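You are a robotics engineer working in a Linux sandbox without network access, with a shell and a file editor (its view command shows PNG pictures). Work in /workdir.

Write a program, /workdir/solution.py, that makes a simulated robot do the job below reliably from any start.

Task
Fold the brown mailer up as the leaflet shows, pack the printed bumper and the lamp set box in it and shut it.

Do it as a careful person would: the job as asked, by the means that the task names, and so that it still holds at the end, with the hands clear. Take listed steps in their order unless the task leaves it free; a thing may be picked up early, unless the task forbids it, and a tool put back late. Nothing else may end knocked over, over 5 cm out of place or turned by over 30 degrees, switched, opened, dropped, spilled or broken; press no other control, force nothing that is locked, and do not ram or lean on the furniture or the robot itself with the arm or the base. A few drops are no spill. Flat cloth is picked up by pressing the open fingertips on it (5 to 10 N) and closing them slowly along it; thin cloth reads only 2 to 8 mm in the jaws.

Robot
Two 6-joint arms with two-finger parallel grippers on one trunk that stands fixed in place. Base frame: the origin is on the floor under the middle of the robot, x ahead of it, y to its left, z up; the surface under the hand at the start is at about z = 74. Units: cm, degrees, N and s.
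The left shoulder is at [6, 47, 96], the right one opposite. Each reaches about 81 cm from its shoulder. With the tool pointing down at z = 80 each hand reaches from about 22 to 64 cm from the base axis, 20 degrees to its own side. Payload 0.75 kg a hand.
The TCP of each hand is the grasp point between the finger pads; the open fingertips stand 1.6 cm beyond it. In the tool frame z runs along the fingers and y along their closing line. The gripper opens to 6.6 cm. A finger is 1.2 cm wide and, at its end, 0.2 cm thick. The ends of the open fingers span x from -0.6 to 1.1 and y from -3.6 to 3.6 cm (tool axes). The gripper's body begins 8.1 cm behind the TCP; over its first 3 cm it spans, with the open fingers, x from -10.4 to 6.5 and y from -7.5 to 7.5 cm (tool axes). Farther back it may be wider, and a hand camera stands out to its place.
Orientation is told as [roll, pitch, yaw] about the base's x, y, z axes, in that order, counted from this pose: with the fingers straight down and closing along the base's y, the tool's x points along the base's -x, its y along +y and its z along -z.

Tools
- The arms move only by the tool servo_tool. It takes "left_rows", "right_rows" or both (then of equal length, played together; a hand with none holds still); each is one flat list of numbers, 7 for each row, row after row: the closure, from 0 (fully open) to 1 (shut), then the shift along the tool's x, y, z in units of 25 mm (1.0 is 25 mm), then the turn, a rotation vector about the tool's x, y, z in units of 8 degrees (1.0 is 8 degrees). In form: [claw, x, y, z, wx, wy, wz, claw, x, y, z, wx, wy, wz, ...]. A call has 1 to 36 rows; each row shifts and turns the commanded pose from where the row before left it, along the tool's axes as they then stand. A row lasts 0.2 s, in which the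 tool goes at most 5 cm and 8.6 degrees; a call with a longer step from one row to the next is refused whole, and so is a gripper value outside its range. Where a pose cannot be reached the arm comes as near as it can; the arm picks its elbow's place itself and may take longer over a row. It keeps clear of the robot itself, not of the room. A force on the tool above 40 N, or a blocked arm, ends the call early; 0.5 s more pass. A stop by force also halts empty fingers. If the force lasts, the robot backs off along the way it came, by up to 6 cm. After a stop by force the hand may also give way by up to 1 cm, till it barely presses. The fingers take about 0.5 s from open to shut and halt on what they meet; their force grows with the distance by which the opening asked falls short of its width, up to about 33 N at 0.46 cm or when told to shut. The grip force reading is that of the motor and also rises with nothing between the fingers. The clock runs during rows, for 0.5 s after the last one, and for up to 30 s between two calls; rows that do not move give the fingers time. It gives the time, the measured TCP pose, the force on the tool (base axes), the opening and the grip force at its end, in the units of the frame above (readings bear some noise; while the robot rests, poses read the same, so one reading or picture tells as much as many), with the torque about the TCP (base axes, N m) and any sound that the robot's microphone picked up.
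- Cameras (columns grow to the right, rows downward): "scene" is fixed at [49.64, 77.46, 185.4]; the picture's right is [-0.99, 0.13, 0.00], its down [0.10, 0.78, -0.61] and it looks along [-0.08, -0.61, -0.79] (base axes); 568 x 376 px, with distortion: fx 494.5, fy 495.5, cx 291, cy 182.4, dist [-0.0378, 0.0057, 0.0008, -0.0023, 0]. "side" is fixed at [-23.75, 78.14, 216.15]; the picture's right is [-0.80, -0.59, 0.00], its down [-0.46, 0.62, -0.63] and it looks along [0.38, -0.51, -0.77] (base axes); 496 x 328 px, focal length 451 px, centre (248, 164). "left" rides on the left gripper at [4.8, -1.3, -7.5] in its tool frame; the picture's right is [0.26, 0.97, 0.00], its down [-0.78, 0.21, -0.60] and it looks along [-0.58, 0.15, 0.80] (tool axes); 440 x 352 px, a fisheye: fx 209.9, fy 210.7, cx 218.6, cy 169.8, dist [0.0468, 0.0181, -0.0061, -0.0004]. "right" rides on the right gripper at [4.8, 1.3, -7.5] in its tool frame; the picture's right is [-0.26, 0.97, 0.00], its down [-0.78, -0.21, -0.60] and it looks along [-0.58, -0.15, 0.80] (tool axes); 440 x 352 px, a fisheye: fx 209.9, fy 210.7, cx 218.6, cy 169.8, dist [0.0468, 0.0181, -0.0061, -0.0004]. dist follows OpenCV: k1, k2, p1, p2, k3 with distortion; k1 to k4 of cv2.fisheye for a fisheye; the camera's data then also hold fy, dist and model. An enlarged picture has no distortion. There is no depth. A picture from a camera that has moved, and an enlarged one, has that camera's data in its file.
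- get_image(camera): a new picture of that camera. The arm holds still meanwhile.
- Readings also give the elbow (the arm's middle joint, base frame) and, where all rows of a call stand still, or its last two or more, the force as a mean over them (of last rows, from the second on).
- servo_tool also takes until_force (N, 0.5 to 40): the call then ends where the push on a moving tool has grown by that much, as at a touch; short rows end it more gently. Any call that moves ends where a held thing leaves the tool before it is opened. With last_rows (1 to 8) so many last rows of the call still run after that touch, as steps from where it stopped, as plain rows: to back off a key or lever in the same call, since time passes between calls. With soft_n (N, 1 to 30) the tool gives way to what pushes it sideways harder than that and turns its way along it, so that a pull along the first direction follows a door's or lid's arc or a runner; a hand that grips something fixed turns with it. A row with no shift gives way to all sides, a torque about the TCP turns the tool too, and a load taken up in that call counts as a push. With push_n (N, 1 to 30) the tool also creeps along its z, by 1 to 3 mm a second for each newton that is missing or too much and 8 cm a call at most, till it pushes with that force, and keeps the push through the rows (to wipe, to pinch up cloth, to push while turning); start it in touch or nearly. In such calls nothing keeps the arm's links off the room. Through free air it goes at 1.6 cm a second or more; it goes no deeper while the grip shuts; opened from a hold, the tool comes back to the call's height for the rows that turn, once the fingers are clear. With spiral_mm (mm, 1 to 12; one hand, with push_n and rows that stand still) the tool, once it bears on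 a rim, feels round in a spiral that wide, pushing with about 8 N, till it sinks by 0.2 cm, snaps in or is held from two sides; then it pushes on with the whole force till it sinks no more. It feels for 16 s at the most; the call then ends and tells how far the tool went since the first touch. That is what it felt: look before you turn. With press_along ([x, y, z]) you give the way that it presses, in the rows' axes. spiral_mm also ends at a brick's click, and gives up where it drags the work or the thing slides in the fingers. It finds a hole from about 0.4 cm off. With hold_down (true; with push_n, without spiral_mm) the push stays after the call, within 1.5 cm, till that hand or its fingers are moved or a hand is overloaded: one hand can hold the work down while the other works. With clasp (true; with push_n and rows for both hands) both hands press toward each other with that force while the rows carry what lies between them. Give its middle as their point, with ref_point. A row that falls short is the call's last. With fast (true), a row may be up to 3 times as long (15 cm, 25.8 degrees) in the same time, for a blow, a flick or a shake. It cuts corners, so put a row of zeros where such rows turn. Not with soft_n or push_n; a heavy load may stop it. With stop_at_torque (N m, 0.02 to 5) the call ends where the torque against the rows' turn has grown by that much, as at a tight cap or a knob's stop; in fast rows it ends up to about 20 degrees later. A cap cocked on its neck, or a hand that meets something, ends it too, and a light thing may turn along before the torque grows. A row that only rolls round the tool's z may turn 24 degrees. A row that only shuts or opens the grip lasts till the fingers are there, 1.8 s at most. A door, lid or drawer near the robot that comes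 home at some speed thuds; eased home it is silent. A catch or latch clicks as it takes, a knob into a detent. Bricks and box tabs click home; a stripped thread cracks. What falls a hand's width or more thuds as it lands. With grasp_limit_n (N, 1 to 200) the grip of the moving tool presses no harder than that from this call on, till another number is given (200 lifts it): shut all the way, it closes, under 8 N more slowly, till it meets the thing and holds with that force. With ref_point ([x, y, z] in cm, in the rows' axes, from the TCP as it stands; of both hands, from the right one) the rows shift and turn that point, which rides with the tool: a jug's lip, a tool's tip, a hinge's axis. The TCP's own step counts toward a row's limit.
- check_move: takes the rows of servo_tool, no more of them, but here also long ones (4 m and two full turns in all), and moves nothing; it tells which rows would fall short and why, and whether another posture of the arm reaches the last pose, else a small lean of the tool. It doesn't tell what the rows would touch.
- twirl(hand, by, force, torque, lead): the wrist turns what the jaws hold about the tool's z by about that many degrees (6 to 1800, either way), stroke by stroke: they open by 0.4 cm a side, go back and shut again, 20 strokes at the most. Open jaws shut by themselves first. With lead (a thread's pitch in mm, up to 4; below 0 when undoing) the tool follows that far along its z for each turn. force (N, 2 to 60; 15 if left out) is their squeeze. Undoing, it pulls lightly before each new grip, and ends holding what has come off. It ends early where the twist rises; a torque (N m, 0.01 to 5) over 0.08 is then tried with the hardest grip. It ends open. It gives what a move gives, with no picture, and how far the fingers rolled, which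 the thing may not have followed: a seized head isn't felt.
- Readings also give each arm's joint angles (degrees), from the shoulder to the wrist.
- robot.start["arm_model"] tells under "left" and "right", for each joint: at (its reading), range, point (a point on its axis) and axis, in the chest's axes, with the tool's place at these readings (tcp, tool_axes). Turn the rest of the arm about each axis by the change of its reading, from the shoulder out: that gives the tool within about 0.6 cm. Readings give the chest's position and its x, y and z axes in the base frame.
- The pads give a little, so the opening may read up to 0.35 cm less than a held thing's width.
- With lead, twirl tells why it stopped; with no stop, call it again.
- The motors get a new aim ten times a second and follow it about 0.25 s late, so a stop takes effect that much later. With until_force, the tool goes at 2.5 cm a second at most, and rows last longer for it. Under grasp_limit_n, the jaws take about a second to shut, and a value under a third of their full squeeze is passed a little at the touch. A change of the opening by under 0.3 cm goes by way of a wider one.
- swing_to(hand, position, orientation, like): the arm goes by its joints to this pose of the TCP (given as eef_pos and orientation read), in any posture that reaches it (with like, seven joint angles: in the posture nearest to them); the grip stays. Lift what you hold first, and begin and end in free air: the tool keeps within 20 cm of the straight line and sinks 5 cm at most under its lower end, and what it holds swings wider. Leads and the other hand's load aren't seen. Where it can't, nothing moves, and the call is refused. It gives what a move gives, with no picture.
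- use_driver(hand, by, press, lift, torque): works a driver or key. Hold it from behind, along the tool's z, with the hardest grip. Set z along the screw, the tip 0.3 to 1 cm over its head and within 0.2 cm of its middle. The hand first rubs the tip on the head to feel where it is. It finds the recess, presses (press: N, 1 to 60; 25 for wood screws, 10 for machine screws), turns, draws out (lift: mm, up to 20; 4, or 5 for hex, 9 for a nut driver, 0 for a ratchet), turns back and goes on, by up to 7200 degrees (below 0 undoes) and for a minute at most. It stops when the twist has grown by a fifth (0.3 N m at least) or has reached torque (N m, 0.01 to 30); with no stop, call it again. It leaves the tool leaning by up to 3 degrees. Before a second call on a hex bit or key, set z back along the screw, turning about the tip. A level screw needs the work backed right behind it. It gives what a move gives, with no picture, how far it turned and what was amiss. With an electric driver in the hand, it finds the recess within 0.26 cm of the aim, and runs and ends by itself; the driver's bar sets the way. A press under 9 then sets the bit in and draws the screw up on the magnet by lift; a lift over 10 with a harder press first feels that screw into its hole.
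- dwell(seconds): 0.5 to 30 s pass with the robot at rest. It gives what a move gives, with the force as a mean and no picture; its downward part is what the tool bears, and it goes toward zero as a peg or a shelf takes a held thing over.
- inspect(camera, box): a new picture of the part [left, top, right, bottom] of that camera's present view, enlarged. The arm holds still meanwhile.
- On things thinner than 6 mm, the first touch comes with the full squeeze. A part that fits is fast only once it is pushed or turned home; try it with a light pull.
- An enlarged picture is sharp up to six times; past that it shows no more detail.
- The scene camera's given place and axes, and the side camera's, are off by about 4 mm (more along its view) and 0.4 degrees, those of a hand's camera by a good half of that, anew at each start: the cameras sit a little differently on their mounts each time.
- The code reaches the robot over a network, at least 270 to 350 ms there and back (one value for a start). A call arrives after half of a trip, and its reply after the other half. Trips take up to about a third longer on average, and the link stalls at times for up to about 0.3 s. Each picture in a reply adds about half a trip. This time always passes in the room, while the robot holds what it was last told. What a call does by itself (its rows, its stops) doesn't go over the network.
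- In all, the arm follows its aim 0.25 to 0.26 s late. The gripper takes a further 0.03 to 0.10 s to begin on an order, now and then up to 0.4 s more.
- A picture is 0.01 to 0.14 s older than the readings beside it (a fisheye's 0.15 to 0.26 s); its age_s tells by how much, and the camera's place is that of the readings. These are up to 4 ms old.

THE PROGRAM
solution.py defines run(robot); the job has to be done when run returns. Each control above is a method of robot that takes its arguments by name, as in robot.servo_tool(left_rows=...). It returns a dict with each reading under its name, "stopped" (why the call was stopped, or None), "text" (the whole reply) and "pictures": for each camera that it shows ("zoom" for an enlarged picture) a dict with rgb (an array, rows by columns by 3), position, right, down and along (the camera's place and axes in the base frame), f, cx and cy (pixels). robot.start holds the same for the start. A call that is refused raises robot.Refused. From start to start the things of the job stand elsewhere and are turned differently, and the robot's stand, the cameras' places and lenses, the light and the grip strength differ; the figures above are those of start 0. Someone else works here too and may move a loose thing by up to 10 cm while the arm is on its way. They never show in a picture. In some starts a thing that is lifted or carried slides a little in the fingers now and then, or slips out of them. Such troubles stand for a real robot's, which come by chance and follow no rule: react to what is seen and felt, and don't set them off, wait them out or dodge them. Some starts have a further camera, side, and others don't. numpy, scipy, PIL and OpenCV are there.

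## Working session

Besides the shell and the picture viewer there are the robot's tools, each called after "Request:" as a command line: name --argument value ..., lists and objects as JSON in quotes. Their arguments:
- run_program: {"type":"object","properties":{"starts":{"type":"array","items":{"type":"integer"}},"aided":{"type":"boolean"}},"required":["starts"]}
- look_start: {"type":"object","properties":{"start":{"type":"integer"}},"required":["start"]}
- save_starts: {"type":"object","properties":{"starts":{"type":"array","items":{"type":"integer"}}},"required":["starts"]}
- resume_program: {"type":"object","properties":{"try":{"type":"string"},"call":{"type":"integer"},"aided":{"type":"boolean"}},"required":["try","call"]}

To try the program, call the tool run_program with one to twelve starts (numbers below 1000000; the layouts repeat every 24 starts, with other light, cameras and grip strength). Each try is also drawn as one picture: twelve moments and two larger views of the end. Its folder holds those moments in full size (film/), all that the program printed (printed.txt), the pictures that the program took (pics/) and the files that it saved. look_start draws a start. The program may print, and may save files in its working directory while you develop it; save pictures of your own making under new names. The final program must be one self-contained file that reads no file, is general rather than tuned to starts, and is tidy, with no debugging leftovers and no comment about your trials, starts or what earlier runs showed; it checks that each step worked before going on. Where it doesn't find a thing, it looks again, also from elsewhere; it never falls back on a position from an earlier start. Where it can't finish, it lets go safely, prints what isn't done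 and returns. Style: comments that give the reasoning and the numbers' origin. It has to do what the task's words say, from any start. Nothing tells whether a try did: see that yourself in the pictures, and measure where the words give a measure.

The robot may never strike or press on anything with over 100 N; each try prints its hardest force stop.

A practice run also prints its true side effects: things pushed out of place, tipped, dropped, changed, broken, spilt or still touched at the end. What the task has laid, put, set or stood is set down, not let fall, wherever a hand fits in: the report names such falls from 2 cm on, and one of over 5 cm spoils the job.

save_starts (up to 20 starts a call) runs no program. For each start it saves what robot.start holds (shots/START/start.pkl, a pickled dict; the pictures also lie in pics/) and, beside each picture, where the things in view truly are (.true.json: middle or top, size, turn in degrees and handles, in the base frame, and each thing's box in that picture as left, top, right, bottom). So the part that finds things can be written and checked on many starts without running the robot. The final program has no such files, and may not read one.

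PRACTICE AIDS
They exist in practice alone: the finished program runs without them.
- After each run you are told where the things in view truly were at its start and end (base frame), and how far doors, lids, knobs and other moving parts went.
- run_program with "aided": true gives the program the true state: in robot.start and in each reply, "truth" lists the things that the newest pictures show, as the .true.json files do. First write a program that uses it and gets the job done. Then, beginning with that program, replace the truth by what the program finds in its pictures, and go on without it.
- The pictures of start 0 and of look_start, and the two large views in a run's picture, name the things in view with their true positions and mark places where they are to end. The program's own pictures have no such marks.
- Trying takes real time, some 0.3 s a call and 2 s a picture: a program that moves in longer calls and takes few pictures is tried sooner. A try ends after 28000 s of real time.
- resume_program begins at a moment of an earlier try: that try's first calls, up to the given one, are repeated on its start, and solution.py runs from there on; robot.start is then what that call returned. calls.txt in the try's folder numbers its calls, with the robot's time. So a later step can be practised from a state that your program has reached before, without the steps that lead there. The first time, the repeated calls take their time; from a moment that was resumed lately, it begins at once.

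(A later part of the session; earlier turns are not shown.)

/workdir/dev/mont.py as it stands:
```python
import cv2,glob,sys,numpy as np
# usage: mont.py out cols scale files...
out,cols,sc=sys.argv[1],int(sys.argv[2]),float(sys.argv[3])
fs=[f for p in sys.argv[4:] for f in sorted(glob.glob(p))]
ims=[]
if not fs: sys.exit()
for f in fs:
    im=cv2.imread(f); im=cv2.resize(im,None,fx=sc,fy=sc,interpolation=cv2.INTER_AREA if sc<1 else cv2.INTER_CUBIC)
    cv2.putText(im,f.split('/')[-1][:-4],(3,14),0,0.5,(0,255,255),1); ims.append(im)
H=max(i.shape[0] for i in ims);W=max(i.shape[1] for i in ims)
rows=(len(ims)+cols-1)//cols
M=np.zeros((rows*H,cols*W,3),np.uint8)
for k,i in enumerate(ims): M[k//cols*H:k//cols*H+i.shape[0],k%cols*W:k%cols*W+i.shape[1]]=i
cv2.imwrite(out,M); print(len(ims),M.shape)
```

```bash
cd /workdir; cat dev/devlib.py dev/mock.py; sed -n '/MARK pack_both/,$p' runs/066_start78/log.txt | cut -c1-200; ls runs/066_start78 runs/066_start78/film | head -150 | tr '\n' ' '
```

```text
# ---------------------------------------------------------------- dev only
from scipy.spatial import cKDTree
import sys
SHORT={'front wall':'F','back wall':'B','lid':'lid','tuck flap':'tuck'}
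for s_ in('left','right'):
    for a_,b_ in(('front ear','fe'),('back ear','be'),('outer wall','o'),('wall top','t'),('inner wall','i'),('lid wing','w')): SHORT[s_+' '+a_]=s_[0].upper()+b_
def _grid(xs,ys,ds,st=1.2):
    g=[np.linspace(a,b,max(2,int(np.ceil(abs(b-a)/st))+1)) for a,b in(xs,ys,ds)]
    G=np.stack(np.meshgrid(*g,indexing='ij'),-1); m=np.ones(G.shape[:3],bool); m[1:-1,1:-1,1:-1]=0
    return G[m]*[1,1,-1]
BODYP={'rail':np.r_[_grid((-2.2,2.0),(-7.5,7.5),(9,11.5)),_grid((-3.3,3.3),(-3.5,3.5),(9,11.5))],'cam':_grid((4.1,6.5),(-2.5,2.5),(8.7,11)),
       'big':np.r_[_grid((-10.9,-6.5),(-2.5,2.5),(10.5,15.5)),_grid((-6.5,-3),(-2,2),(13,15.5))],'wrist':_grid((-3,3),(-3,3),(11.5,23),1.5)}
def hand_pts(h,tip,R,gap):
    o={k:tip+v@R.T for k,v in BODYP.items()}
    f=[(x,s*(gap/2+y),-d) for d in np.arange(3,9.1,1) for s in(1,-1) for x in np.linspace(-min(3,.55+.38*d),min(3,.55+.28*d),4) for y in(.087*d,min(2.6,.2+.43*d))]
    o['fing']=tip+np.array(f)@R.T
    q,_=ik(h,tip,R); az,up=np.radians([-SIDE[h]*q[0],q[1]+11.31]); E=np.array([6,47*SIDE[h],96])+UPPER*np.array([np.sin(up)*np.cos(az),np.sin(up)*np.sin(az),np.cos(up)])
    W=tip-R@TIP-HAND*R[:,2]; u=unit(W-E); a=unit(np.cross(u,[0,0,1])); c=np.cross(u,a)
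    o['arm']=np.array([E+(W-E)*t+2.8*(a*np.cos(k)+c*np.sin(k)) for t in np.linspace(0,1,12) for k in np.arange(6)*1.047])
    return o
def panel_pts(A):
    g=lambda k:A.get(k,0.)
    def rect(T,x0,x1,y0,y1,keep=None):
        p=_grid((x0,x1),(y0,y1),(0,0),0.9)
        if keep: p=p[keep(p)]
        return p@T[0].T+T[1]
    def hinge(T,ax,pt,a):
        R=Rot.from_rotvec(np.radians(a)*np.array(ax,float)).as_matrix(); pt=np.array(pt,float); return T[0]@R,T[0]@(pt-R@pt)+T[1]
    I=(np.eye(3),np.array([0,0,.15])); F=hinge(I,(0,1,0),(-5.15,0,0),g('F')); B=hinge(I,(0,-1,0),(5.15,0,0),g('B')); L=hinge(B,(0,-1,0),(10.93,0,0),g('lid')); K=hinge(L,(0,-1,0),(20.9,0,0),g('tuck'))
    o={'F':rect(F,-10.92,-5.15,-8.5,8.5),'B':rect(B,5.15,10.93,-8.5,8.5),'lid':rect(L,10.93,20.9,-7.7,7.7),'tuck':rect(K,20.9,26,-7.5,7.5)}
    for n,s in(('L',1),('R',-1)):
        o[n+'fe']=rect(hinge(F,(s,0,0),(0,8.5*s,0),g(n+'fe')),-10.7,-5.5,8.5*s,13*s); o[n+'be']=rect(hinge(B,(s,0,0),(0,8.5*s,0),g(n+'be')),5.5,10.7,8.5*s,13*s)
        o[n+'w']=rect(hinge(L,(s,0,0),(0,7.7*s,0),g(n+'w')),11.2,20.5,7.7*s,12*s,lambda p:abs(p[:,1])-7.7<(p[:,0]-11)*.9)
        O=hinge(I,(s,0,0),(0,8.82*s,0),g(n+'o')); T=hinge(O,(s,0,0),(0,14.63*s,0),g(n+'t')); N=hinge(T,(s,0,0),(0,15.31*s,0),g(n+'i'))
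        o[n+'o']=rect(O,-5.15,5.15,8.82*s,14.63*s); o[n+'i']=rect(N,-4.9,4.9,15.31*s,20.9*s)
    return o
class Dev:
    """mixin: logs, truth, clearance"""
    def __init__(s,robot):
        s.log=open('log.txt','a'); s.ang={}; s.n=0; s.true=None; s.items={}; s.tag=''; s.quiet=False; s.warn=[]; s.told=set(); s.mock=type(robot).__name__=='M'; s.shown={}
        s.cams=dict(robot.start.get('pictures',{})); super().__init__(robot); s.take(robot.start); s.shown=dict(s.ang)
    def L(s,*a): print(*a,file=s.log,flush=True)
    def take(s,r):
        tr=r.get('truth',[])
        if isinstance(tr,dict): tr=tr['things']
        for t in tr:
            n=t['name'].replace('brown mailer ','')
            if n in SHORT: s.ang[SHORT[n]]=t['now']
            elif t['name']=='brown mailer': s.true=(np.array(t['centre']),(t['yaw']+90+180)%360-180,t['tilt'])
            else: s.items[n]=t
    def sync(s):
        if s.true is not None: s.origin=np.r_[s.true[0][:2],TABLE]; s.heading=s.true[1]
    def call(s,name,**k):
        r=super().call(name,**k); s.n+=1; s.take(r)
        if r.get('stopped') or 'short' in r.get('text',''): s.L('   STOP',s.n,r.get('stopped'),[l[:200] for l in r['text'].split('\n') if 'short' in l])
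        for l in r.get('text','').split('\n'):
            if l and not l.startswith(('clock','left_','right_','chest','stopped','truth')) and l[:25] not in s.told: s.L('   TEXT',s.n,l[:250]); s.told|={l[:25]}-{l[:25]*('heard' in l or 'click' in l and not s.mock or 'force' in l)}
        return r
    def follow(s,steps,tag='',**k):
        w=[]; N=len(next(iter(steps.values()))); hh=(99,''); tb=(99,'')
        for h in steps:
            Q=[ik(h,*s.pose(h,g)) for g in steps[h]]; q=np.array([x[0] for x in Q]); d=max(x[1] for x in Q)
            if d>59.8 or abs(q[:,5]).max()>168 or abs(q[:,3]).max()>168 or q[:,1].max()>68 or q[:,4].min()<8 or q[:,4].max()>122 or q[:,2].max()>165: w.append(f'IK {h[0]} d{d:.1f} {q.min(0).round().astype(int).tolist()} {q.max(0).round().astype(int).tolist()}')
        for i in sorted(set(range(0,N,2 if s.mock else 99))|{N-1}):
            Pn={}
            for h in SIDE:
                g=steps[h][i] if h in steps else s.goal[h]; Pn[h]=hand_pts(h,*s.pose(h,g),g[7])
            nm={h:np.concatenate([[k_]*len(v) for k_,v in Pn[h].items()]) for h in SIDE}; A={h:np.vstack(list(Pn[h].values())) for h in SIDE}
            d,j=cKDTree(A['left']).query(A['right'],distance_upper_bound=4); m=d.argmin()
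            if d[m]<hh[0]: hh=(d[m],f"{nm['left'][j[m]]}/{nm['right'][m]}@{i}/{N}")
            for h in steps:
                m=A[h][:,2].argmin()
                if nm[h][m]!='fing' and A[h][m,2]-TABLE<tb[0]: tb=(A[h][m,2]-TABLE,h[0]+nm[h][m])
        if hh[0]<2.2: w.append(f'HH {hh[0]:.1f} {hh[1]}')
        if tb[0]<1.0: w.append(f'TB {tb[0]:.1f} {tb[1]}')
        if s.true is not None:
            pp=panel_pts(s.ang); Rb=rot('Z',s.true[1]); ob=np.r_[s.true[0][:2],TABLE]
            pn=np.concatenate([[n]*len(p) for n,p in pp.items()]); T=cKDTree(np.vstack(list(pp.values()))); worst={}
            for i in sorted(set(range(0,N,2 if s.mock else 4))|{N-1}):
                for h in steps:
                    for k_,v in hand_pts(h,*s.pose(h,steps[h][i]),steps[h][i][7]).items():
                        pl=np.maximum(v[:,0]-17.5,v[:,2]-84).min()
                        if pl<1: worst[h[0]+k_+'~plat']=min(worst.get(h[0]+k_+'~plat',(9,0)),(pl,i))
                        if k_=='fing': continue
                        d,j=T.query((v-ob)@Rb,distance_upper_bound=3); m=d.argmin()
                        if d[m]<0.9: n=f'{h[0]}{k_}~{pn[j[m]]}'; worst[n]=min(worst.get(n,(9,0)),(d[m],i))
            w+=[f'{n} {d:.1f}@{i}/{N}' for n,(d,i) in worst.items()]
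        ok=super().follow(steps,**k)
        if tag or w or not ok or any(abs(v-s.shown.get(k,0))>3 for k,v in s.ang.items()): s.status(tag,list(steps),w)
        return ok
    def status(s,tag,hands=(),w=()):
        r=s.reply; t=f"{s.n} {tag}"; f=lambda v,n=1:','.join(f'{x:.{n}f}' for x in v)
        for h in hands:
            p,R=s.read(h); Z=rot('Z',-s.heading)
            t+=f" |{h[0]} {f(s.local(p))} e{f(Z@(p-s.goal[h][:3]))} F{f(Z@r[h+'_contact_force'],0)} w{r[h+'_width']:.2f}"
        if s.true is not None:
            t+=f" |box {f(s.local(s.true[0])[:2])} {s.true[1]-s.heading:.0f}"+(f" t{s.true[2]}" if s.true[2] else '')
            t+=''.join(f' {k}{v:.0f}' for k,v in sorted(s.ang.items()) if abs(v-s.shown.get(k,0))>1.4)
            s.shown.update({k:v for k,v in s.ang.items() if abs(v-s.shown.get(k,0))>1.4})
        s.L(t+(' !! '+'; '.join(w) if w else ''))
    def state(s): s.L('   STATE',' '.join(f'{k}{v:.0f}' for k,v in sorted(s.ang.items()) if abs(v)>.9),s.true)
    def zoom(s,cam,p,half):
        if cam not in s.cams:
            try: s.cams[cam]=s.call('get_image',camera=cam)['pictures'][cam]
            except Exception: return
        c=s.cams[cam];d=s.world(p)-c['position'];z=d@c['along']
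        u=c['cx']+c['f']*(d@c['right'])/z;v=c['cy']+c['f']*(d@c['down'])/z;w=half*c['f']/z
        H,Wd=c['rgb'].shape[:2]
        r=s.call('inspect',camera=cam,box=[int(max(0,u-1.5*w)),int(max(0,v-w)),int(min(Wd,u+1.5*w)),int(min(H,v+w))])
        cv2.imwrite(f'z{s.n:03d}.png',r['pictures']['zoom']['rgb'][:,:,::-1])
    def pic(s,cam):
        r=s.call('get_image',camera=cam); cv2.imwrite(f'z{s.n:03d}.png',r['pictures'][cam]['rgb'][:,:,::-1])
# kinematic stand-in: python3 dev/mock.py [start]  (runs solution.py, perfect arms, box fixed)
import sys,os,pickle,json,glob,numpy as np
from scipy.spatial.transform import Rotation as Rot
n=sys.argv[1] if len(sys.argv)>1 else '6'
st=pickle.load(open(f'/workdir/shots/{n}/start.pkl','rb')); D=np.diag([-1.,1,-1])
class M:
    Refused=RuntimeError
    def __init__(s):
        s.start=st; s.r={k:v for k,v in st.items() if k!='pictures'}; s.r['truth']=[{'name':'brown mailer','centre':[float(os.environ.get('CX',36)),0,74.1],'yaw':-90,'tilt':0}]; st['truth']=s.r['truth']; s.r['truth'][0]['centre'][1]=float(os.environ.get('CY',0)); s.r['text']='click'; s.r['stopped']=None; s.t=0
    def servo_tool(s,**k):
        for h in('left','right'):
            if h+'_rows' not in k: continue
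            p=np.array(s.r[h+'_eef_pos'],float); R=Rot.from_euler('xyz',s.r[h+'_orientation'],degrees=True).as_matrix()@D
            rows=np.array(k[h+'_rows']).reshape(-1,7); assert len(rows)<=36
            for w in rows:
                assert np.linalg.norm(w[1:4])<=2.0 and np.linalg.norm(w[4:])<=1.075,w
                p=p+R@w[1:4]*2.5; R=R@Rot.from_rotvec(np.radians(w[4:]*8)).as_matrix()
            s.r[h+'_eef_pos']=p; s.r[h+'_orientation']=Rot.from_matrix(R@D).as_euler('xyz',degrees=True); s.r[h+'_width']=6.6*(1-w[0])
        return dict(s.r)
    def dwell(s,**k): return dict(s.r)
    def swing_to(s,hand,position,orientation,**k): s.r[hand+'_eef_pos']=position; s.r[hand+'_orientation']=orientation; return dict(s.r)
    def get_image(s,camera): return dict(s.r,pictures=st['pictures'])
    def inspect(s,camera,box): return dict(s.r,pictures={'zoom':st['pictures']['scene']})
src=open('/workdir/solution.py').read(); os.makedirs('/tmp/mock',exist_ok=True); os.chdir('/tmp/mock')
for f in glob.glob('*'): os.remove(f)
g={}; exec(compile(src,'solution.py','exec'),g); m=M()
for kv in os.environ.get('ANG','').split():
    k,v=kv.split('='); m.r['truth'].append({'name':{b:a for a,b in g['SHORT'].items()}[k],'now':float(v)})
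for h in('left','right'):
    if os.environ.get('UP'): m.r[h+'_eef_pos']=st[h+'_eef_pos']=[35,22 if h=='left' else -18,90]
g['run'](m)
for l in open('log.txt'):
    if '!!' in l: print(l.split('|')[0],l.split('!!')[1],end='')
MARK pack_both 391
   clock 774.5
394 look l ok q0.96 n29 m0.3,-0.2,0.2 r0.6,-0.2,-0.0 |box -0.1,-0.2 0.4
394 look r ok q1.03 n30 m-0.1,0.1,0.1 r-0.2,-0.0,0.1 |box -0.1,-0.1 0.2
398 rim |r 0.3,-8.2,6.2 e0.3,0.2,-0.2 F-8,-8,20 w6.59 |box 0.1,0.2 -1
400 behind |l 14.8,1.9,14.1 e0.1,-0.1,-0.2 F-19,9,4 w5.78 |box 0.1,0.2 -1
401 cap |l 11.2,2.0,15.1 e0.2,0.0,-0.5 F21,-10,-7 w5.79 |box 0.1,0.3 -1 lid-12
402 cap |l 7.9,2.0,15.6 e0.2,-0.0,-0.4 F19,-10,-6 w5.81 |box 0.1,0.3 -1 B87 lid-2
403 cap |l 4.5,2.0,15.0 e0.1,0.0,-0.2 F17,-10,-6 w5.81 |box 0.1,0.3 -1 lid15
404 cap |l 1.9,2.0,13.8 e0.2,0.0,-0.0 F14,-9,-5 w5.82 |box 0.2,0.3 -1 lid31 tuck53
405 cap |l 0.3,2.0,12.5 e0.0,-0.0,0.3 F10,-6,-3 w5.86 |box 0.2,0.3 -1 lid44 tuck66
406 cap |l -0.7,1.9,10.7 e-0.3,-0.1,0.3 F7,-5,-3 w5.88 |box 0.2,0.3 -1 lid56 tuck81
407 cap |l -1.0,1.9,9.1 e-0.4,-0.1,0.1 F7,-6,-6 w5.85 |box 0.3,0.3 -1 lid69 tuck86
408 cap |l -1.3,1.9,8.3 e-0.5,-0.1,0.2 F5,-3,-5 w5.90 |box 0.3,0.3 -1 lid79 tuck77
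409 cap |l -1.6,1.8,7.8 e-0.6,-0.2,0.4 F1,-2,1 w5.92 |box 0.4,0.3 -2 lid84 tuck68
410 enter |l -1.7,1.8,7.3 e-0.3,-0.2,0.1 F-13,12,10 w5.89 |box 0.5,0.3 -2 lid87 tuck61
411 push |l -2.0,2.0,7.1 e0.2,0.0,0.0 F-0,-1,-2 w6.59 |box 0.5,0.3 -2 lid85 tuck50
412 push |l -1.9,2.0,7.3 e0.4,-0.0,0.3 F-8,7,7 w6.59 |box 0.5,0.3 -2
413 push |l -1.9,1.9,7.3 e0.4,-0.1,0.5 F-8,6,9 w6.59 |box 0.5,0.3 -2 lid88 tuck48
414 push |l -1.8,1.8,7.4 e0.5,-0.2,0.7 F-8,6,10 w6.58 |box 0.5,0.3 -2 tuck46
415 off |l -2.0,1.9,10.7 e0.4,-0.1,0.1 F2,-4,-8 w6.59 |box 0.5,0.3 -2 lid61 tuck44
416  |l -3.7,-0.1,7.3 e-0.4,-0.1,-0.2 F-1,-3,7 w0.00 |box 0.5,0.3 -2 B84 lid89 tuck49
417 home |l -3.7,-0.4,6.9 e-0.4,-0.4,0.3 F-1,-1,11 w0.00 |box 0.5,0.3 -2 lid92 tuck33
418 home |l -3.6,-0.4,6.8 e-0.3,-0.4,0.7 F-2,-1,14 w0.00 |box 0.5,0.3 -2 lid94 tuck25
419 home |l -3.6,-0.5,6.6 e-0.3,-0.5,0.9 F-3,1,15 w0.00 |box 0.5,0.3 -2 tuck14
420 home |l -3.6,-0.7,6.4 e-0.3,-0.7,1.1 F-4,4,17 w0.00 |box 0.5,0.3 -2 lid96 tuck-1
421 off |l -3.3,0.1,11.6 e0.0,0.1,-0.4 F0,0,-7 w0.00 |box 0.5,0.3 -2 lid66 tuck18
422  |l -4.0,20.2,14.1 e-0.0,0.2,0.1 F9,-12,-3 w6.61 |box 0.5,0.3 -2 lid58 tuck22
   STOP 423 stopped in row 1 (right hand): the force on the tool changed by as much as was asked; the commanded pose now lies on the row's line, as far along as the tool got []
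423 relax |r 0.6,-8.1,6.2 e0.0,0.0,0.0 F-1,-1,0 w6.55 |box 0.5,0.4 -2
   STATE B83 F91 Lbe90 Lfe90 Li95 Lo90 Lt84 Lw92 Rbe90 Rfe90 Ri96 Ro90 Rt83 Rw100 lid58 tuck22 (array([37.9, -0.6, 74.1]), 0.0, 0)
MARK close 425
   clock 838.8
   TEXT 434 3.48 times; it has an f, cx and cy of its own
   STATE B83 F91 Lbe90 Lfe90 Li95 Lo90 Lt84 Lw92 Rbe90 Rfe90 Ri96 Ro90 Rt83 Rw100 lid58 tuck22 (array([37.9, -0.6, 74.1]), 0.0, 0)
   ITEM printed bumper [-1.   0.5  1.1] 89 0
   ITEM lamp set box [ 2.6 -1.6  1.2] -86 0
DONE
runs/066_start78: calls.txt close.pkl film film.png fold_ears.pkl fold_lid.pkl l009l.jpg l009r.jpg l018l.jpg l018r.jpg l037l.jpg l037r.jpg l044l.jpg l044r.jpg l047l.jpg l047r.jpg l050l.jpg l050r.jpg l053l.jpg l053r.jpg l056l.jpg l056r.jpg l059l.jpg l059r.jpg l062l.jpg l062r.jpg l065l.jpg l065r.jpg l068l.jpg l068r.jpg l073l.jpg l084l.jpg l099l.jpg l099r.jpg l106l.jpg l106r.jpg l110l.jpg l122l.jpg l137l.jpg l137r.jpg l145l.jpg l155l.jpg l168l.jpg l176r.jpg l186r.jpg l201r.jpg l246l.jpg l254l.jpg l299l.jpg l314l.jpg l314r.jpg l322r.jpg l332r.jpg l351l.jpg l351r.jpg l372l.jpg l372r.jpg l394l.jpg l394r.jpg log.txt look009l.pkl look009r.pkl look018l.pkl look018r.pkl look037l.pkl look037r.pkl look044l.pkl look044r.pkl look047l.pkl look047r.pkl look050l.pkl look050r.pkl look053l.pkl look053r.pkl look056l.pkl look056r.pkl look059l.pkl look059r.pkl look062l.pkl look062r.pkl look065l.pkl look065r.pkl look068l.pkl look068r.pkl look073l.pkl look084l.pkl look099l.pkl look099r.pkl look106l.pkl look106r.pkl look110l.pkl look122l.pkl look137l.pkl look137r.pkl look145l.pkl look155l.pkl look168l.pkl look176r.pkl look186r.pkl look201r.pkl look246l.pkl look254l.pkl look299l.pkl look314l.pkl look314r.pkl look322r.pkl look332r.pkl look351l.pkl look351r.pkl look372l.pkl look372r.pkl look394l.pkl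 look394r.pkl look428.pkl look430.pkl look432.pkl pack_both.pkl pics prepare.pkl printed.txt raise_walls.pkl roll_sides.pkl s022.jpg s354.jpg s356.jpg s369.jpg s377.jpg s379.jpg s391.jpg s428.jpg s430.jpg s432.jpg solution.py z434.png  runs/066_start78/film: 00_0s.png 01_34s.png 02_70s.png 03_93s.png 04_138s.png 05_198s.png 06_281s.png 07_390s.png 08_548s.png 09_643s.png 10_745s.png 11_861s.png 
```

```bash
cd /workdir; for s in 3 9 15; do echo == $s; sed -n '/MARK pack_both/,/MARK close/p' runs/066_start$s/log.txt | grep -vE "look|STOP" | sed -E 's/ F-?[0-9]+,-?[0-9]+,-?[0-9]+//' | cut -c1-130; done; sed -n '/ tuck |/,/free/p' runs/066_start78/log.txt | cut -c1-160; python3 dev/mont.py /tmp/m.png 2 1.3 runs/066_start78/s428.jpg runs/066_start78/s432.jpg runs/066_start78/s391.jpg runs/066_start78/l394r.jpg
```

```text
== 3
MARK pack_both 391
   clock 809.7
398 rim |r 0.2,-8.3,6.3 e0.2,0.2,-0.1 w6.61 |box -0.4,-0.3 -1 Rbe91
400 behind |l 14.7,2.1,14.2 e0.1,0.1,-0.1 w5.77 |box -0.4,-0.3 -1 Ro90
401 cap |l 11.2,2.1,15.2 e0.2,0.1,-0.4 w5.77 |box -0.4,-0.3 -1 lid-13
402 cap |l 7.8,2.1,15.7 e0.2,0.1,-0.3 w5.78 |box -0.4,-0.3 -1 B86 lid-2
403 cap |l 4.5,2.1,15.1 e0.1,0.1,-0.2 w5.78 |box -0.4,-0.3 0 lid14
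404 cap |l 2.0,2.2,13.9 e0.2,0.2,0.1 w5.76 |box -0.4,-0.3 0 lid29 tuck55
405 cap |l 0.3,2.2,12.6 e0.0,0.2,0.5 w5.82 |box -0.4,-0.3 0 lid41 tuck67
406 cap |l -0.7,2.2,10.9 e-0.3,0.2,0.4 w5.82 |box -0.4,-0.3 0 lid53 tuck82
407 cap |l -1.2,2.0,9.3 e-0.6,-0.0,0.2 w5.85 |box -0.3,-0.3 -1 lid64 tuck89
408 cap |l -1.4,1.9,8.4 e-0.5,-0.1,0.3 w5.85 |box -0.2,-0.3 -1 lid74 tuck85
409 cap |l -1.6,1.8,8.0 e-0.6,-0.2,0.6 w5.85 |box -0.1,-0.3 -1 lid80 tuck77
410 enter |l -1.8,1.9,7.4 e-0.4,-0.1,0.2 w5.85 |box -0.1,-0.3 -1 lid83 tuck70
411 push |l -2.0,2.0,7.4 e0.2,0.0,0.3 w6.56 |box -0.1,-0.2 -1 tuck57
412 push |l -1.9,2.1,7.5 e0.4,0.1,0.5 w6.55 |box -0.1,-0.2 -1 tuck51
413 push |l -1.9,2.1,7.3 e0.4,0.1,0.5 w6.55 |box -0.1,-0.2 -1 lid87
414 push |l -2.0,2.1,7.4 e0.4,0.1,0.7 w6.55 |box -0.1,-0.2 -1 tuck48
415 off |l -2.0,2.1,10.9 e0.3,0.1,0.3 w6.56 |box -0.1,-0.2 -1 lid59 tuck45
416  |l -3.8,0.1,7.6 e-0.5,0.1,0.1 w0.00 |box -0.0,-0.2 -1 lid85 tuck50
417 home |l -3.9,-0.1,7.0 e-0.6,-0.1,0.4 w0.00 |box -0.0,-0.2 -2 lid89 tuck43
418 home |l -3.8,-0.2,6.7 e-0.5,-0.2,0.6 w0.00 |box -0.0,-0.2 -2 B85 lid91 tuck31
419 home |l -3.7,-0.3,6.6 e-0.4,-0.3,0.9 w0.00 |box -0.0,-0.2 -2 lid93 tuck22
420 home |l -3.6,-0.3,6.4 e-0.3,-0.3,1.1 w0.00 |box -0.0,-0.2 -2 B83 lid95 tuck7
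421 off |l -3.2,0.1,11.6 e0.1,0.1,-0.4 w0.00 |box -0.0,-0.2 -2 lid65 tuck25
422  |l -3.8,20.3,14.4 e0.2,0.3,0.4 w6.61 |box -0.0,-0.2 -2 lid57 tuck28
423 relax |r 0.6,-8.1,6.3 e0.0,0.0,0.0 w6.61 |box 0.1,-0.1 -2
   STATE B84 F91 Lbe90 Lfe90 Li96 Lo90 Lt83 Lw90 Rbe90 Rfe90 Ri96 Ro90 Rt83 Rw100 lid57 tuck28 (array([37.5, -1.2, 74.1]), 0.0, 0)
MARK close 425
== 9
MARK pack_both 382
   clock 772.3
389 rim |r 0.3,-8.2,6.3 e0.3,0.3,-0.1 w6.60 |box 0.0,0.0 -1 Rbe91
391 behind |l 14.7,1.9,14.1 e0.0,-0.1,-0.2 w5.78 |box 0.0,0.1 -1
392 cap |l 11.2,2.0,15.2 e0.2,-0.0,-0.4 w5.78 |box 0.0,0.1 -1 lid-12
393 cap |l 7.9,2.1,15.6 e0.2,0.1,-0.3 w5.78 |box 0.0,0.1 -1 B87 lid-2
394 cap |l 4.6,2.0,15.1 e0.3,0.0,-0.2 w5.79 |box 0.0,0.1 -1 lid15
395 cap |l 2.0,2.0,13.9 e0.2,-0.0,0.1 w5.79 |box 0.0,0.1 -1 lid30 tuck52
396 cap |l 0.5,1.9,12.7 e0.2,-0.1,0.6 w5.80 |box 0.0,0.1 -1 B88 lid41 tuck64
397 cap |l -0.6,1.8,10.8 e-0.2,-0.2,0.4 w5.85 |box 0.1,0.1 -1 lid54 tuck83
398 cap |l -0.9,1.7,9.3 e-0.3,-0.3,0.2 w5.83 |box 0.2,0.1 -1 lid70 tuck86
399 cap |l -1.2,1.7,8.3 e-0.4,-0.3,0.2 w5.86 |box 0.2,0.1 -1 lid79 tuck78
400 cap |l -1.4,1.6,7.9 e-0.4,-0.4,0.5 w5.86 |box 0.4,0.1 -2 lid84 tuck70
401 enter |l -1.7,1.7,7.2 e-0.3,-0.3,0.1 w5.82 |box 0.5,0.1 -2 lid87 tuck61
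402 push |l -2.0,2.0,7.1 e0.2,0.0,-0.0 w6.60 |box 0.5,0.1 -2 lid85 tuck51
403 push |l -1.8,2.0,7.2 e0.5,-0.0,0.3 w6.60 |box 0.5,0.1 -2
404 push |l -1.9,1.8,7.3 e0.5,-0.2,0.4 w6.60 |box 0.5,0.1 -2 lid88 tuck48
405 push |l -1.8,1.8,7.4 e0.6,-0.2,0.7 w6.59 |box 0.5,0.1 -2 tuck46
406 off |l -1.8,1.9,10.7 e0.6,-0.1,0.1 w6.60 |box 0.5,0.1 -2 lid62 tuck44
407  |l -3.5,-0.2,7.4 e-0.2,-0.2,-0.1 w0.01 |box 0.5,0.1 -2 B84 lid90 tuck48
408 home |l -3.5,-0.4,7.0 e-0.2,-0.4,0.4 w0.01 |box 0.5,0.1 -2 lid92 tuck31
409 home |l -3.5,-0.6,6.8 e-0.2,-0.6,0.7 w0.01 |box 0.5,0.1 -2 tuck26
410 home |l -3.5,-0.6,6.7 e-0.2,-0.6,1.0 w0.01 |box 0.5,0.1 -2 lid94 tuck17
411 home |l -3.5,-0.8,6.5 e-0.2,-0.8,1.2 w0.01 |box 0.5,0.1 -2 lid96 tuck0
412 off |l -3.3,0.1,11.6 e0.0,0.1,-0.4 w0.01 |box 0.6,0.2 -2 lid66 tuck19
413  |l -3.6,19.9,14.2 e0.4,-0.1,0.2 w6.60 |box 0.6,0.2 -2 lid58 tuck22
414 relax |r 0.7,-8.1,6.3 e0.0,0.0,0.0 w6.58 |box 0.6,0.2 -2
   STATE B83 F91 Lbe90 Lfe90 Li94 Lo90 Lt85 Lw93 Rbe90 Rfe90 Ri94 Ro90 Rt85 Rw100 lid58 tuck22 (array([38.6, -0.8, 74.1]), 0.0, 0)
MARK close 416
== 15
MARK pack_both 435
   clock 865.0
442 rim |r 0.3,-8.1,6.1 e0.3,0.3,-0.3 w6.60 |box 0.2,0.4 1
444 behind |l 14.7,2.0,14.1 e0.0,-0.0,-0.3 w5.79 |box 0.3,0.4 -0
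445 cap |l 11.2,2.0,15.3 e0.3,0.0,-0.3 w5.79 |box 0.3,0.4 -0 lid-13
446 cap |l 7.9,2.1,15.7 e0.3,0.1,-0.2 w5.79 |box 0.3,0.4 1 B91 lid-10
447 cap |l 4.6,2.1,15.2 e0.2,0.1,-0.1 w5.74 |box 0.3,0.4 1 lid8
448 cap |l 2.0,2.0,14.0 e0.3,0.0,0.2 w5.74 |box 0.3,0.4 1 lid25
449 cap |l 0.5,1.8,12.8 e0.2,-0.2,0.6 w5.77 |box 0.3,0.4 1 lid39 tuck58
450 cap |l -0.7,1.8,11.1 e-0.3,-0.2,0.7 w5.86 |box 0.3,0.4 -0 lid52 tuck78
451 cap |l -0.9,1.7,9.5 e-0.2,-0.3,0.5 w5.83 |box 0.5,0.4 -1 lid69
452 cap |l -1.0,1.8,8.5 e-0.2,-0.2,0.4 w5.82 |box 0.6,0.4 -1 lid80 tuck75
453 cap |l -1.4,1.8,7.8 e-0.4,-0.2,0.4 w5.85 |box 0.6,0.4 -1 lid86 tuck62
454 enter |l -1.6,1.8,7.3 e-0.1,-0.2,0.2 w5.82 |box 0.6,0.4 -1 lid88 tuck56
455 push |l -1.9,2.0,7.2 e0.3,-0.0,0.1 w6.62 |box 0.6,0.4 -1 lid84 tuck54
456 push |l -1.8,2.0,7.3 e0.5,-0.0,0.4 w6.62 |box 0.6,0.4 -1 tuck51
457 push |l -1.9,1.9,7.2 e0.5,-0.1,0.4 w6.62 |box 0.6,0.4 -1 lid88
458 push |l -1.8,1.8,7.4 e0.5,-0.2,0.7 w6.61 |box 0.6,0.4 -1 tuck46
459 off |l -1.9,2.0,10.8 e0.4,-0.0,0.2 w6.62 |box 0.6,0.4 -1 lid59 tuck45
460  |l -3.6,-0.1,7.4 e-0.3,-0.1,-0.1 w0.00 |box 0.6,0.4 -1 B84 lid88 tuck50
461 home |l -3.6,-0.3,7.0 e-0.3,-0.3,0.4 w0.00 |box 0.6,0.4 -1 lid92 tuck36
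462 home |l -3.6,-0.4,6.8 e-0.3,-0.4,0.7 w0.00 |box 0.6,0.4 -1 tuck28
463 home |l -3.5,-0.5,6.6 e-0.2,-0.5,0.9 w0.00 |box 0.7,0.4 -1 lid94 tuck18
464 home |l -3.6,-0.6,6.3 e-0.3,-0.6,1.0 w0.00 |box 0.7,0.4 -1 lid96 tuck1
465 off |l -3.2,0.0,11.7 e0.1,0.0,-0.3 w0.00 |box 0.7,0.4 -1 lid65 tuck20
466  |l -3.6,20.1,14.4 e0.4,0.1,0.4 w6.62 |box 0.7,0.5 -1 lid58 tuck24
467 relax |r 0.6,-8.0,6.1 e0.0,0.0,0.0 w6.59 |box 0.7,0.5 -1
   STATE B83 F90 Lbe90 Lfe90 Li98 Lo90 Lt82 Lw92 Rbe90 Rfe90 Ri96 Ro90 Rt83 Rw100 lid58 tuck24 (array([37.9, -0.5, 74.1]), 1.0, 0)
MARK close 469
335 tuck |r 5.7,-4.2,16.8 e-0.1,0.3,-0.7 F-5,-4,2 w0.19 |box 0.0,-0.1 0 lid0
336 bend |r 6.0,-4.2,16.8 e0.2,0.3,-0.6 F7,9,5 w0.22 |box 0.0,-0.1 0 B86 tuck15
337 bend |r 7.1,-4.2,16.7 e-0.2,0.3,-0.3 F-1,3,3 w0.24 |box 0.0,-0.2 0 B83 lid-1 tuck29
338 bend |r 9.7,-4.2,15.9 e-0.2,0.3,0.1 F-2,1,9 w0.23 |box 0.0,-0.2 0 lid-16 tuck48
339 bend |r 12.2,-4.2,14.2 e0.1,0.3,0.5 F1,3,10 w0.19 |box 0.0,-0.2 0 lid-34 tuck69
340 bend |r 13.8,-4.1,12.3 e0.4,0.4,0.8 F7,5,10 w0.19 |box 0.0,-0.2 0 lid-48 tuck86
341 bend |r 14.3,-4.1,11.7 e0.2,0.4,2.0 F-2,-2,23 w0.19 |box 0.0,-0.2 0 Li92 Lt87 lid-52 tuck89
343 let go |r 11.3,-4.5,15.1 e0.2,0.0,0.0 F2,3,-7 w3.02 |box 0.1,-0.2 0 Li95 Lt84 lid-27 tuck50
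344 free |r 0.1,-14.9,22.1 e0.1,0.1,0.1 F13,11,-1 w3.02 |box 0.1,-0.2 0
4 (916, 1144, 3)
```

View /tmp/m.png

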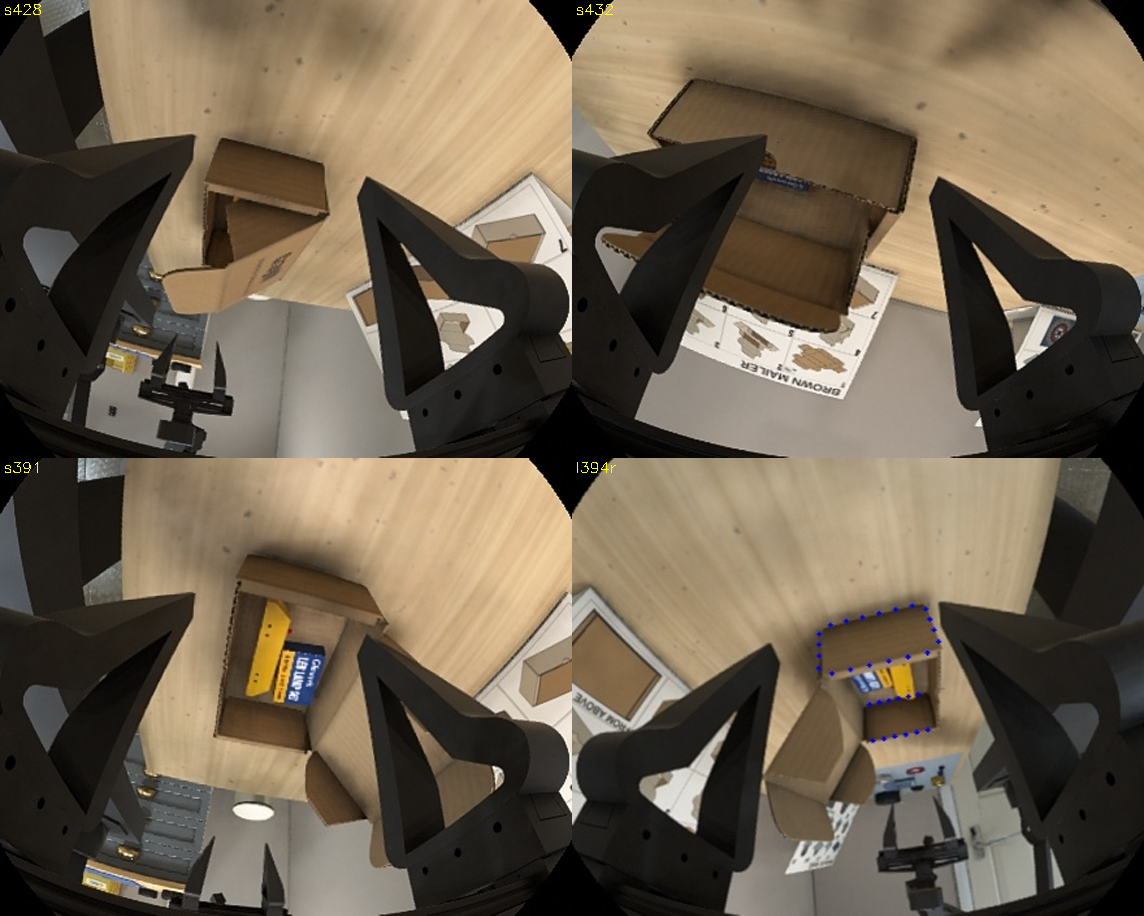

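```bash
cd /workdir; cut -c1-170 runs/066_start19/log.txt | grep -v TEXT | head -40; for s in 15 3 78; do grep -m6 -E "look|REFRESH" runs/066_start$s/log.txt; done; ls runs/066_start19
```

```text
9 look l BAD q0.06 n147 m2.4,-1.4,3.5 r-4.8,-2.5,-4.8 |box 3.6,-7.4 43.0
9 look r BAD q0.11 n78 m-2.1,-8.7,1.1 r3.0,0.3,-19.4 |box 3.6,-7.4 43.0
9 REFRESH FAILED
18 look l BAD q0.06 n80 m-8.3,2.1,-2.9 r7.3,-1.8,9.1 |box 2.9,-5.9 43.0
18 look r BAD q0.15 n72 m1.0,-5.2,0.7 r1.1,2.4,-17.5 |box 2.9,-5.9 43.0
18 REFRESH FAILED
27 look l BAD q0.02 n106 m6.7,-6.6,2.5 r-3.4,-0.9,-9.0 |box -2.4,-9.4 58.0
27 look r BAD q0.08 n94 m-12.6,5.3,-2.1 r5.3,11.1,-7.6 |box -2.4,-9.4 58.0
27 REFRESH FAILED
UNFINISHED the mailer was not found
   STATE  (array([46.2, 12.6, 74.1]), -86.0, 0)
9 look l BAD q0.11 n145 m-3.5,-1.8,2.9 r-2.8,-4.0,-10.5 |box -1.2,8.8 100.0
9 look r BAD q0.20 n100 m0.8,-1.9,0.4 r0.8,0.4,3.2 |box -1.2,8.8 100.0
9 REFRESH FAILED
18 look l ok q0.73 n103 m-1.6,1.6,-0.1 r1.5,-0.5,-1.4 |box -0.1,0.5 0.7
18 look r ok q0.73 n123 m-0.5,0.3,-0.6 r-1.3,-0.8,-1.1 |box 0.1,0.1 -0.3
31 look l ok q0.64 n90 m-0.2,-0.1,-0.1 r0.1,-0.2,0.5 |box 0.3,0.1 0.2
9 look l BAD q0.31 n111 m-6.6,3.6,-0.3 r5.4,-7.2,-2.3 |box 14.0,-1.0 179.0
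9 look r BAD q0.34 n109 m-0.0,-2.8,-0.7 r6.7,0.9,4.8 |box 14.0,-1.0 179.0
9 REFRESH FAILED
18 look l ok q0.69 n111 m0.1,-1.3,-0.4 r4.5,-4.3,-5.6 |box -1.8,-0.8 0.4
18 look r ok q0.73 n108 m0.8,1.7,0.2 r3.0,-0.5,0.8 |box -1.1,-0.8 1.3
27 look l ok q0.66 n122 m-0.1,-0.1,0.1 r0.5,0.4,-0.2 |box -1.2,-0.7 1.1
9 look l BAD q0.18 n66 m-1.3,6.8,-1.0 r3.3,-1.7,10.4 |box 9.8,-7.2 144.0
9 look r BAD q0.08 n85 m-12.1,3.2,-2.0 r7.8,9.8,-16.1 |box 9.8,-7.2 144.0
9 REFRESH FAILED
18 look l ok q0.70 n102 m-0.2,-1.0,-0.3 r2.3,0.0,2.6 |box 0.4,-0.3 0.2
18 look r ok q0.71 n121 m-0.6,0.6,-0.6 r-0.8,-3.6,0.4 |box -0.5,-0.1 -0.9
37 look l ok q0.71 n100 m-0.3,0.1,-0.4 r-0.5,-1.0,0.3 |box -0.7,0.0 -0.5
calls.txt
film
film.png
l009l.jpg
l009r.jpg
l018l.jpg
l018r.jpg
l027l.jpg
l027r.jpg
log.txt
look009l.pkl
look009r.pkl
look018l.pkl
look018r.pkl
look027l.pkl
look027r.pkl
pics
printed.txt
solution.py
```

```bash
cd /workdir; cut -c1-190 runs/066_start20/log.txt | grep -v TEXT | head -50
```

```text
9 look l ok q0.69 n117 m0.1,-0.6,-0.0 r3.2,-2.6,-4.7 |box -1.3,-0.5 -0.9
9 look r ok q0.73 n100 m1.1,1.0,-0.7 r1.0,-1.3,2.5 |box -0.6,-0.5 0.3
10 spot printed r55 0.61 (array([1.3, 0. ]), -3)
12 spot printed r55 0.84 (array([ 1., -1.]), -1)
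12 spot printed r55 0.42 (array([-3.9,  3.9]), -15)
12 found printed bumper [25.5 23.6] 152 ([24.5, 24.6, 74.8], -27.0)
14 spot printed r14 0.84 (array([0.3, 0.4]), 1)
   STOP 15 None ['left hand out of reach, approached as far as the arm can: row 23 (row 23: joint 6 at its end (1 is at the shoulder); short by 0.2 cm and 4.0 degrees)']
15  |l 3.7,25.1,10.9 e0.0,0.0,0.0 F-8,8,1 w6.59 |box -0.6,-0.5 0 !! IK l d36.4 [34, -6, 117, -19, 31, -172] [61, 11, 139, 27, 70, 169]
16 spot printed r14 0.81 (array([0. , 0.1]), 1)
   STOP 17 None ['left hand out of reach, approached as far as the arm can: row 1 (row 1: joint 6 at its end (1 is at the shoulder); short by 2.0 cm and 2.0 degrees)']
17 touch |l 3.7,25.1,10.2 e0.0,0.0,0.0 F-4,10,2 w6.30 |box -0.6,-0.5 0 !! IK l d29.4 [35, 4, 133, 29, 29, 149] [36, 22, 134, 44, 39, 177]; lbig~plat 0.7@5/6
   STOP 18 None ['left hand out of reach, approached as far as the arm can: row 1 (row 1: joint 6 at its end (1 is at the shoulder); short by 0.2 cm and 5.0 degrees)']
18  |l 3.7,25.0,10.3 e0.0,0.0,0.0 F-5,10,0 w5.43 |box -0.6,-0.5 0 !! IK l d30.8 [35, 2, 130, 26, 44, 170] [36, 3, 132, 28, 47, 177]
18 lifted printed bumper None 5.43
19  |l 3.8,24.9,11.1 e0.1,-0.1,0.1 F-2,0,-10 w5.43 |box -0.6,-0.5 0 !! IK l d29.9 [37, 1, 132, 24, 43, -175] [37, 1, 132, 24, 43, -175]
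20 spot printed r55 0.68 (array([0.2, 0. ]), 1)
20 found printed bumper [24.7 24.6] 154 ([24.5, 24.6, 74.8], -27.0)
   STOP 21 None ['left hand out of reach, approached as far as the arm can: row 1 (row 1: joint 6 at its end (1 is at the shoulder); short by 0.5 cm and 4.0 degrees)']
21  |l 3.9,24.8,11.3 e0.0,0.0,0.0 F-4,2,-7 w6.61 |box -0.6,-0.5 0 !! IK l d30.9 [35, 3, 130, 27, 47, 170] [35, 3, 130, 27, 47, 170]
22 spot printed r14 0.83 (array([-0.1,  0.2]), 1)
   STOP 23 None ['left hand out of reach, approached as far as the arm can: row 1 (row 1: joint 6 at its end (1 is at the shoulder); short by 1.9 cm and 1.0 degrees)']
23 touch |l 4.0,24.6,11.3 e0.0,0.0,0.0 F-1,4,1 w6.61 |box -0.6,-0.5 0 !! IK l d30.0 [35, 4, 132, 26, 29, 149] [37, 22, 134, 44, 42, 179]; lbig~plat 0.6@6/7
   STOP 24 None ['left hand out of reach, approached as far as the arm can: row 1 (row 1: joint 6 at its end (1 is at the shoulder); short by 0.2 cm and 4.0 degrees)']
24  |l 3.9,24.6,11.3 e0.0,0.0,0.0 F-4,7,-2 w5.39 |box -0.6,-0.5 0 !! IK l d30.9 [35, 1, 130, 25, 46, 170] [36, 2, 131, 27, 49, 177]
24 lifted printed bumper None 5.39
25  |l 3.9,24.6,11.3 e-0.0,-0.0,0.0 F-4,7,-3 w5.39 |box -0.6,-0.5 0 !! IK l d30.5 [37, 1, 131, 24, 44, -176] [37, 1, 131, 24, 44, -176]
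26 spot printed r55 0.66 (array([ 0.2, -0.1]), 3)
26 found printed bumper [24.7 24.5] 156 ([24.5, 24.6, 74.8], -27.0)
   STOP 27 None ['left hand out of reach, approached as far as the arm can: row 1 (row 1: joint 6 at its end (1 is at the shoulder); short by 0.7 cm and 7.0 degrees)']
27  |l 3.8,24.6,11.4 e0.0,0.0,0.0 F-4,8,-2 w6.62 |box -0.6,-0.5 0 !! IK l d30.7 [35, 3, 130, 28, 47, 172] [35, 3, 130, 28, 47, 172]
28 spot printed r14 0.83 (array([-0.1,  0.2]), 1)
   STOP 29 None ['left hand out of reach, approached as far as the arm can: row 1 (row 1: joint 6 at its end (1 is at the shoulder); short by 1.4 cm and 1.0 degrees)']
29 touch |l 3.7,24.4,10.8 e0.0,0.0,0.0 F0,1,6 w6.62 |box -0.6,-0.5 0 !! IK l d30.1 [35, 4, 132, 26, 29, 149] [37, 22, 134, 44, 42, 179]; lbig~plat 0.6@6/7
   STOP 30 None ['left hand out of reach, approached as far as the arm can: row 1 (row 1: joint 6 at its end (1 is at the shoulder); short by 0.9 cm and 4.0 degrees)']
30  |l 3.6,24.5,10.7 e0.0,0.0,0.0 F-4,7,0 w5.38 |box -0.6,-0.5 0 !! IK l d30.7 [35, 2, 130, 26, 46, 170] [36, 2, 131, 27, 48, 177]
30 lifted printed bumper None 5.38
31  |l 3.7,24.5,11.1 e0.1,-0.0,0.1 F-0,1,-10 w5.38 |box -0.6,-0.5 0 !! IK l d30.7 [38, 2, 131, 23, 44, -175] [38, 2, 131, 23, 44, -175]
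32 spot printed r55 0.68 (array([0.1, 0. ]), 3)
32 found printed bumper [24.6 24.6] 156 ([24.5, 24.6, 74.8], -27.0)
   STOP 33 None ['left hand out of reach, approached as far as the arm can: row 1 (row 1: joint 6 at its end (1 is at the shoulder); short by 2.0 cm and 6.0 degrees)']
33  |l 3.6,24.4,11.3 e0.0,0.0,0.0 F-0,-2,-7 w6.60 |box -0.6,-0.5 0 !! IK l d30.6 [35, 2, 131, 28, 47, 172] [35, 2, 131, 28, 47, 172]
34 spot printed r14 0.83 (array([-0.1,  0.2]), 1)
   STOP 35 None ['left hand out of reach, approached as far as the arm can: row 1 (row 1: joint 6 at its end (1 is at the shoulder); short by 1.3 cm and 1.0 degrees)']
35 touch |l 3.7,24.3,11.2 e0.0,0.0,0.0 F1,1,6 w6.60 |box -0.6,-0.5 0 !! IK l d30.3 [35, 4, 131, 25, 29, 149] [38, 22, 134, 44, 42, 180]; lbig~plat 0.6@6/7
   STOP 36 None ['left hand out of reach, approached as far as the arm can: row 1 (row 1: joint 6 at its end (1 is at the shoulder); short by 0.9 cm and 4.0 degrees)']
36  |l 3.7,24.2,11.2 e0.0,0.0,0.0 F1,-1,0 w5.40 |box -0.6,-0.5 0 !! IK l d30.9 [35, 1, 130, 25, 46, 170] [37, 2, 131, 27, 49, 178]
36 lifted printed bumper None 5.4
37  |l 3.6,24.2,11.2 e-0.1,0.0,-0.0 F-2,4,-0 w5.40 |box -0.6,-0.5 0 !! IK l d30.9 [38, 2, 130, 23, 44, -176] [38, 2, 130, 23, 44, -176]
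UNFINISHED the printed bumper lies in the way
```

```bash
cd /workdir; cat dev/t_search.py; python3 dev/mont.py /tmp/m.png 3 1 runs/066_start19/l009l.jpg runs/066_start19/l009r.jpg runs/066_start19/l027l.jpg runs/066_start78/l009l.jpg runs/066_start78/l009r.jpg runs/066_start3/l009l.jpg; head -12 runs/066_start19/calls.txt | cut -c1-150; ls runs/066_start19/pics | head
```

```text
import pickle,json,glob,time,sys
exec(open('src/a_core.py').read()+open('src/b_see.py').read())
for n in range(40):
    st=pickle.load(open(f'shots/{n}/start.pkl','rb'))
    tr=[t for f in glob.glob(f'shots/{n}/pics/*.true.json') for t in json.load(open(f))['things'] if t['name']=='brown mailer'][0]
    o=f'{n:2d}'
    for c in('scene','side','left','right'):
        if c not in st['pictures']: o+=' | --'; continue
        t=time.time(); v=View(st['pictures'][c]); sc,p,h=v.search(pieces(),[40,0],26,range(-180,180,3))
        o+=f" | {sc:.2f} {np.linalg.norm(p[:2]-tr['centre'][:2]):4.1f} {wrap(h-tr['yaw']-90):4.0f}"
    print(o,f'{time.time()-t:.1f}s')
6 (704, 1320, 3)
1 0.2 s get_image
2 0.8 s get_image
3 1.4 s get_image
4 2.0 s get_image
5 7.2 s servo_tool
6 7.5 s get_image
7 8.6 s get_image
8 9.7 s get_image
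9 10.2 s get_image
10 11.9 s get_image
11 12.4 s get_image
12 13.0 s get_image
000_left.json
000_left.png
000_right.json
000_right.png
000_scene.json
000_scene.png
000_side.json
000_side.png
001_scene.json
001_scene.png
```

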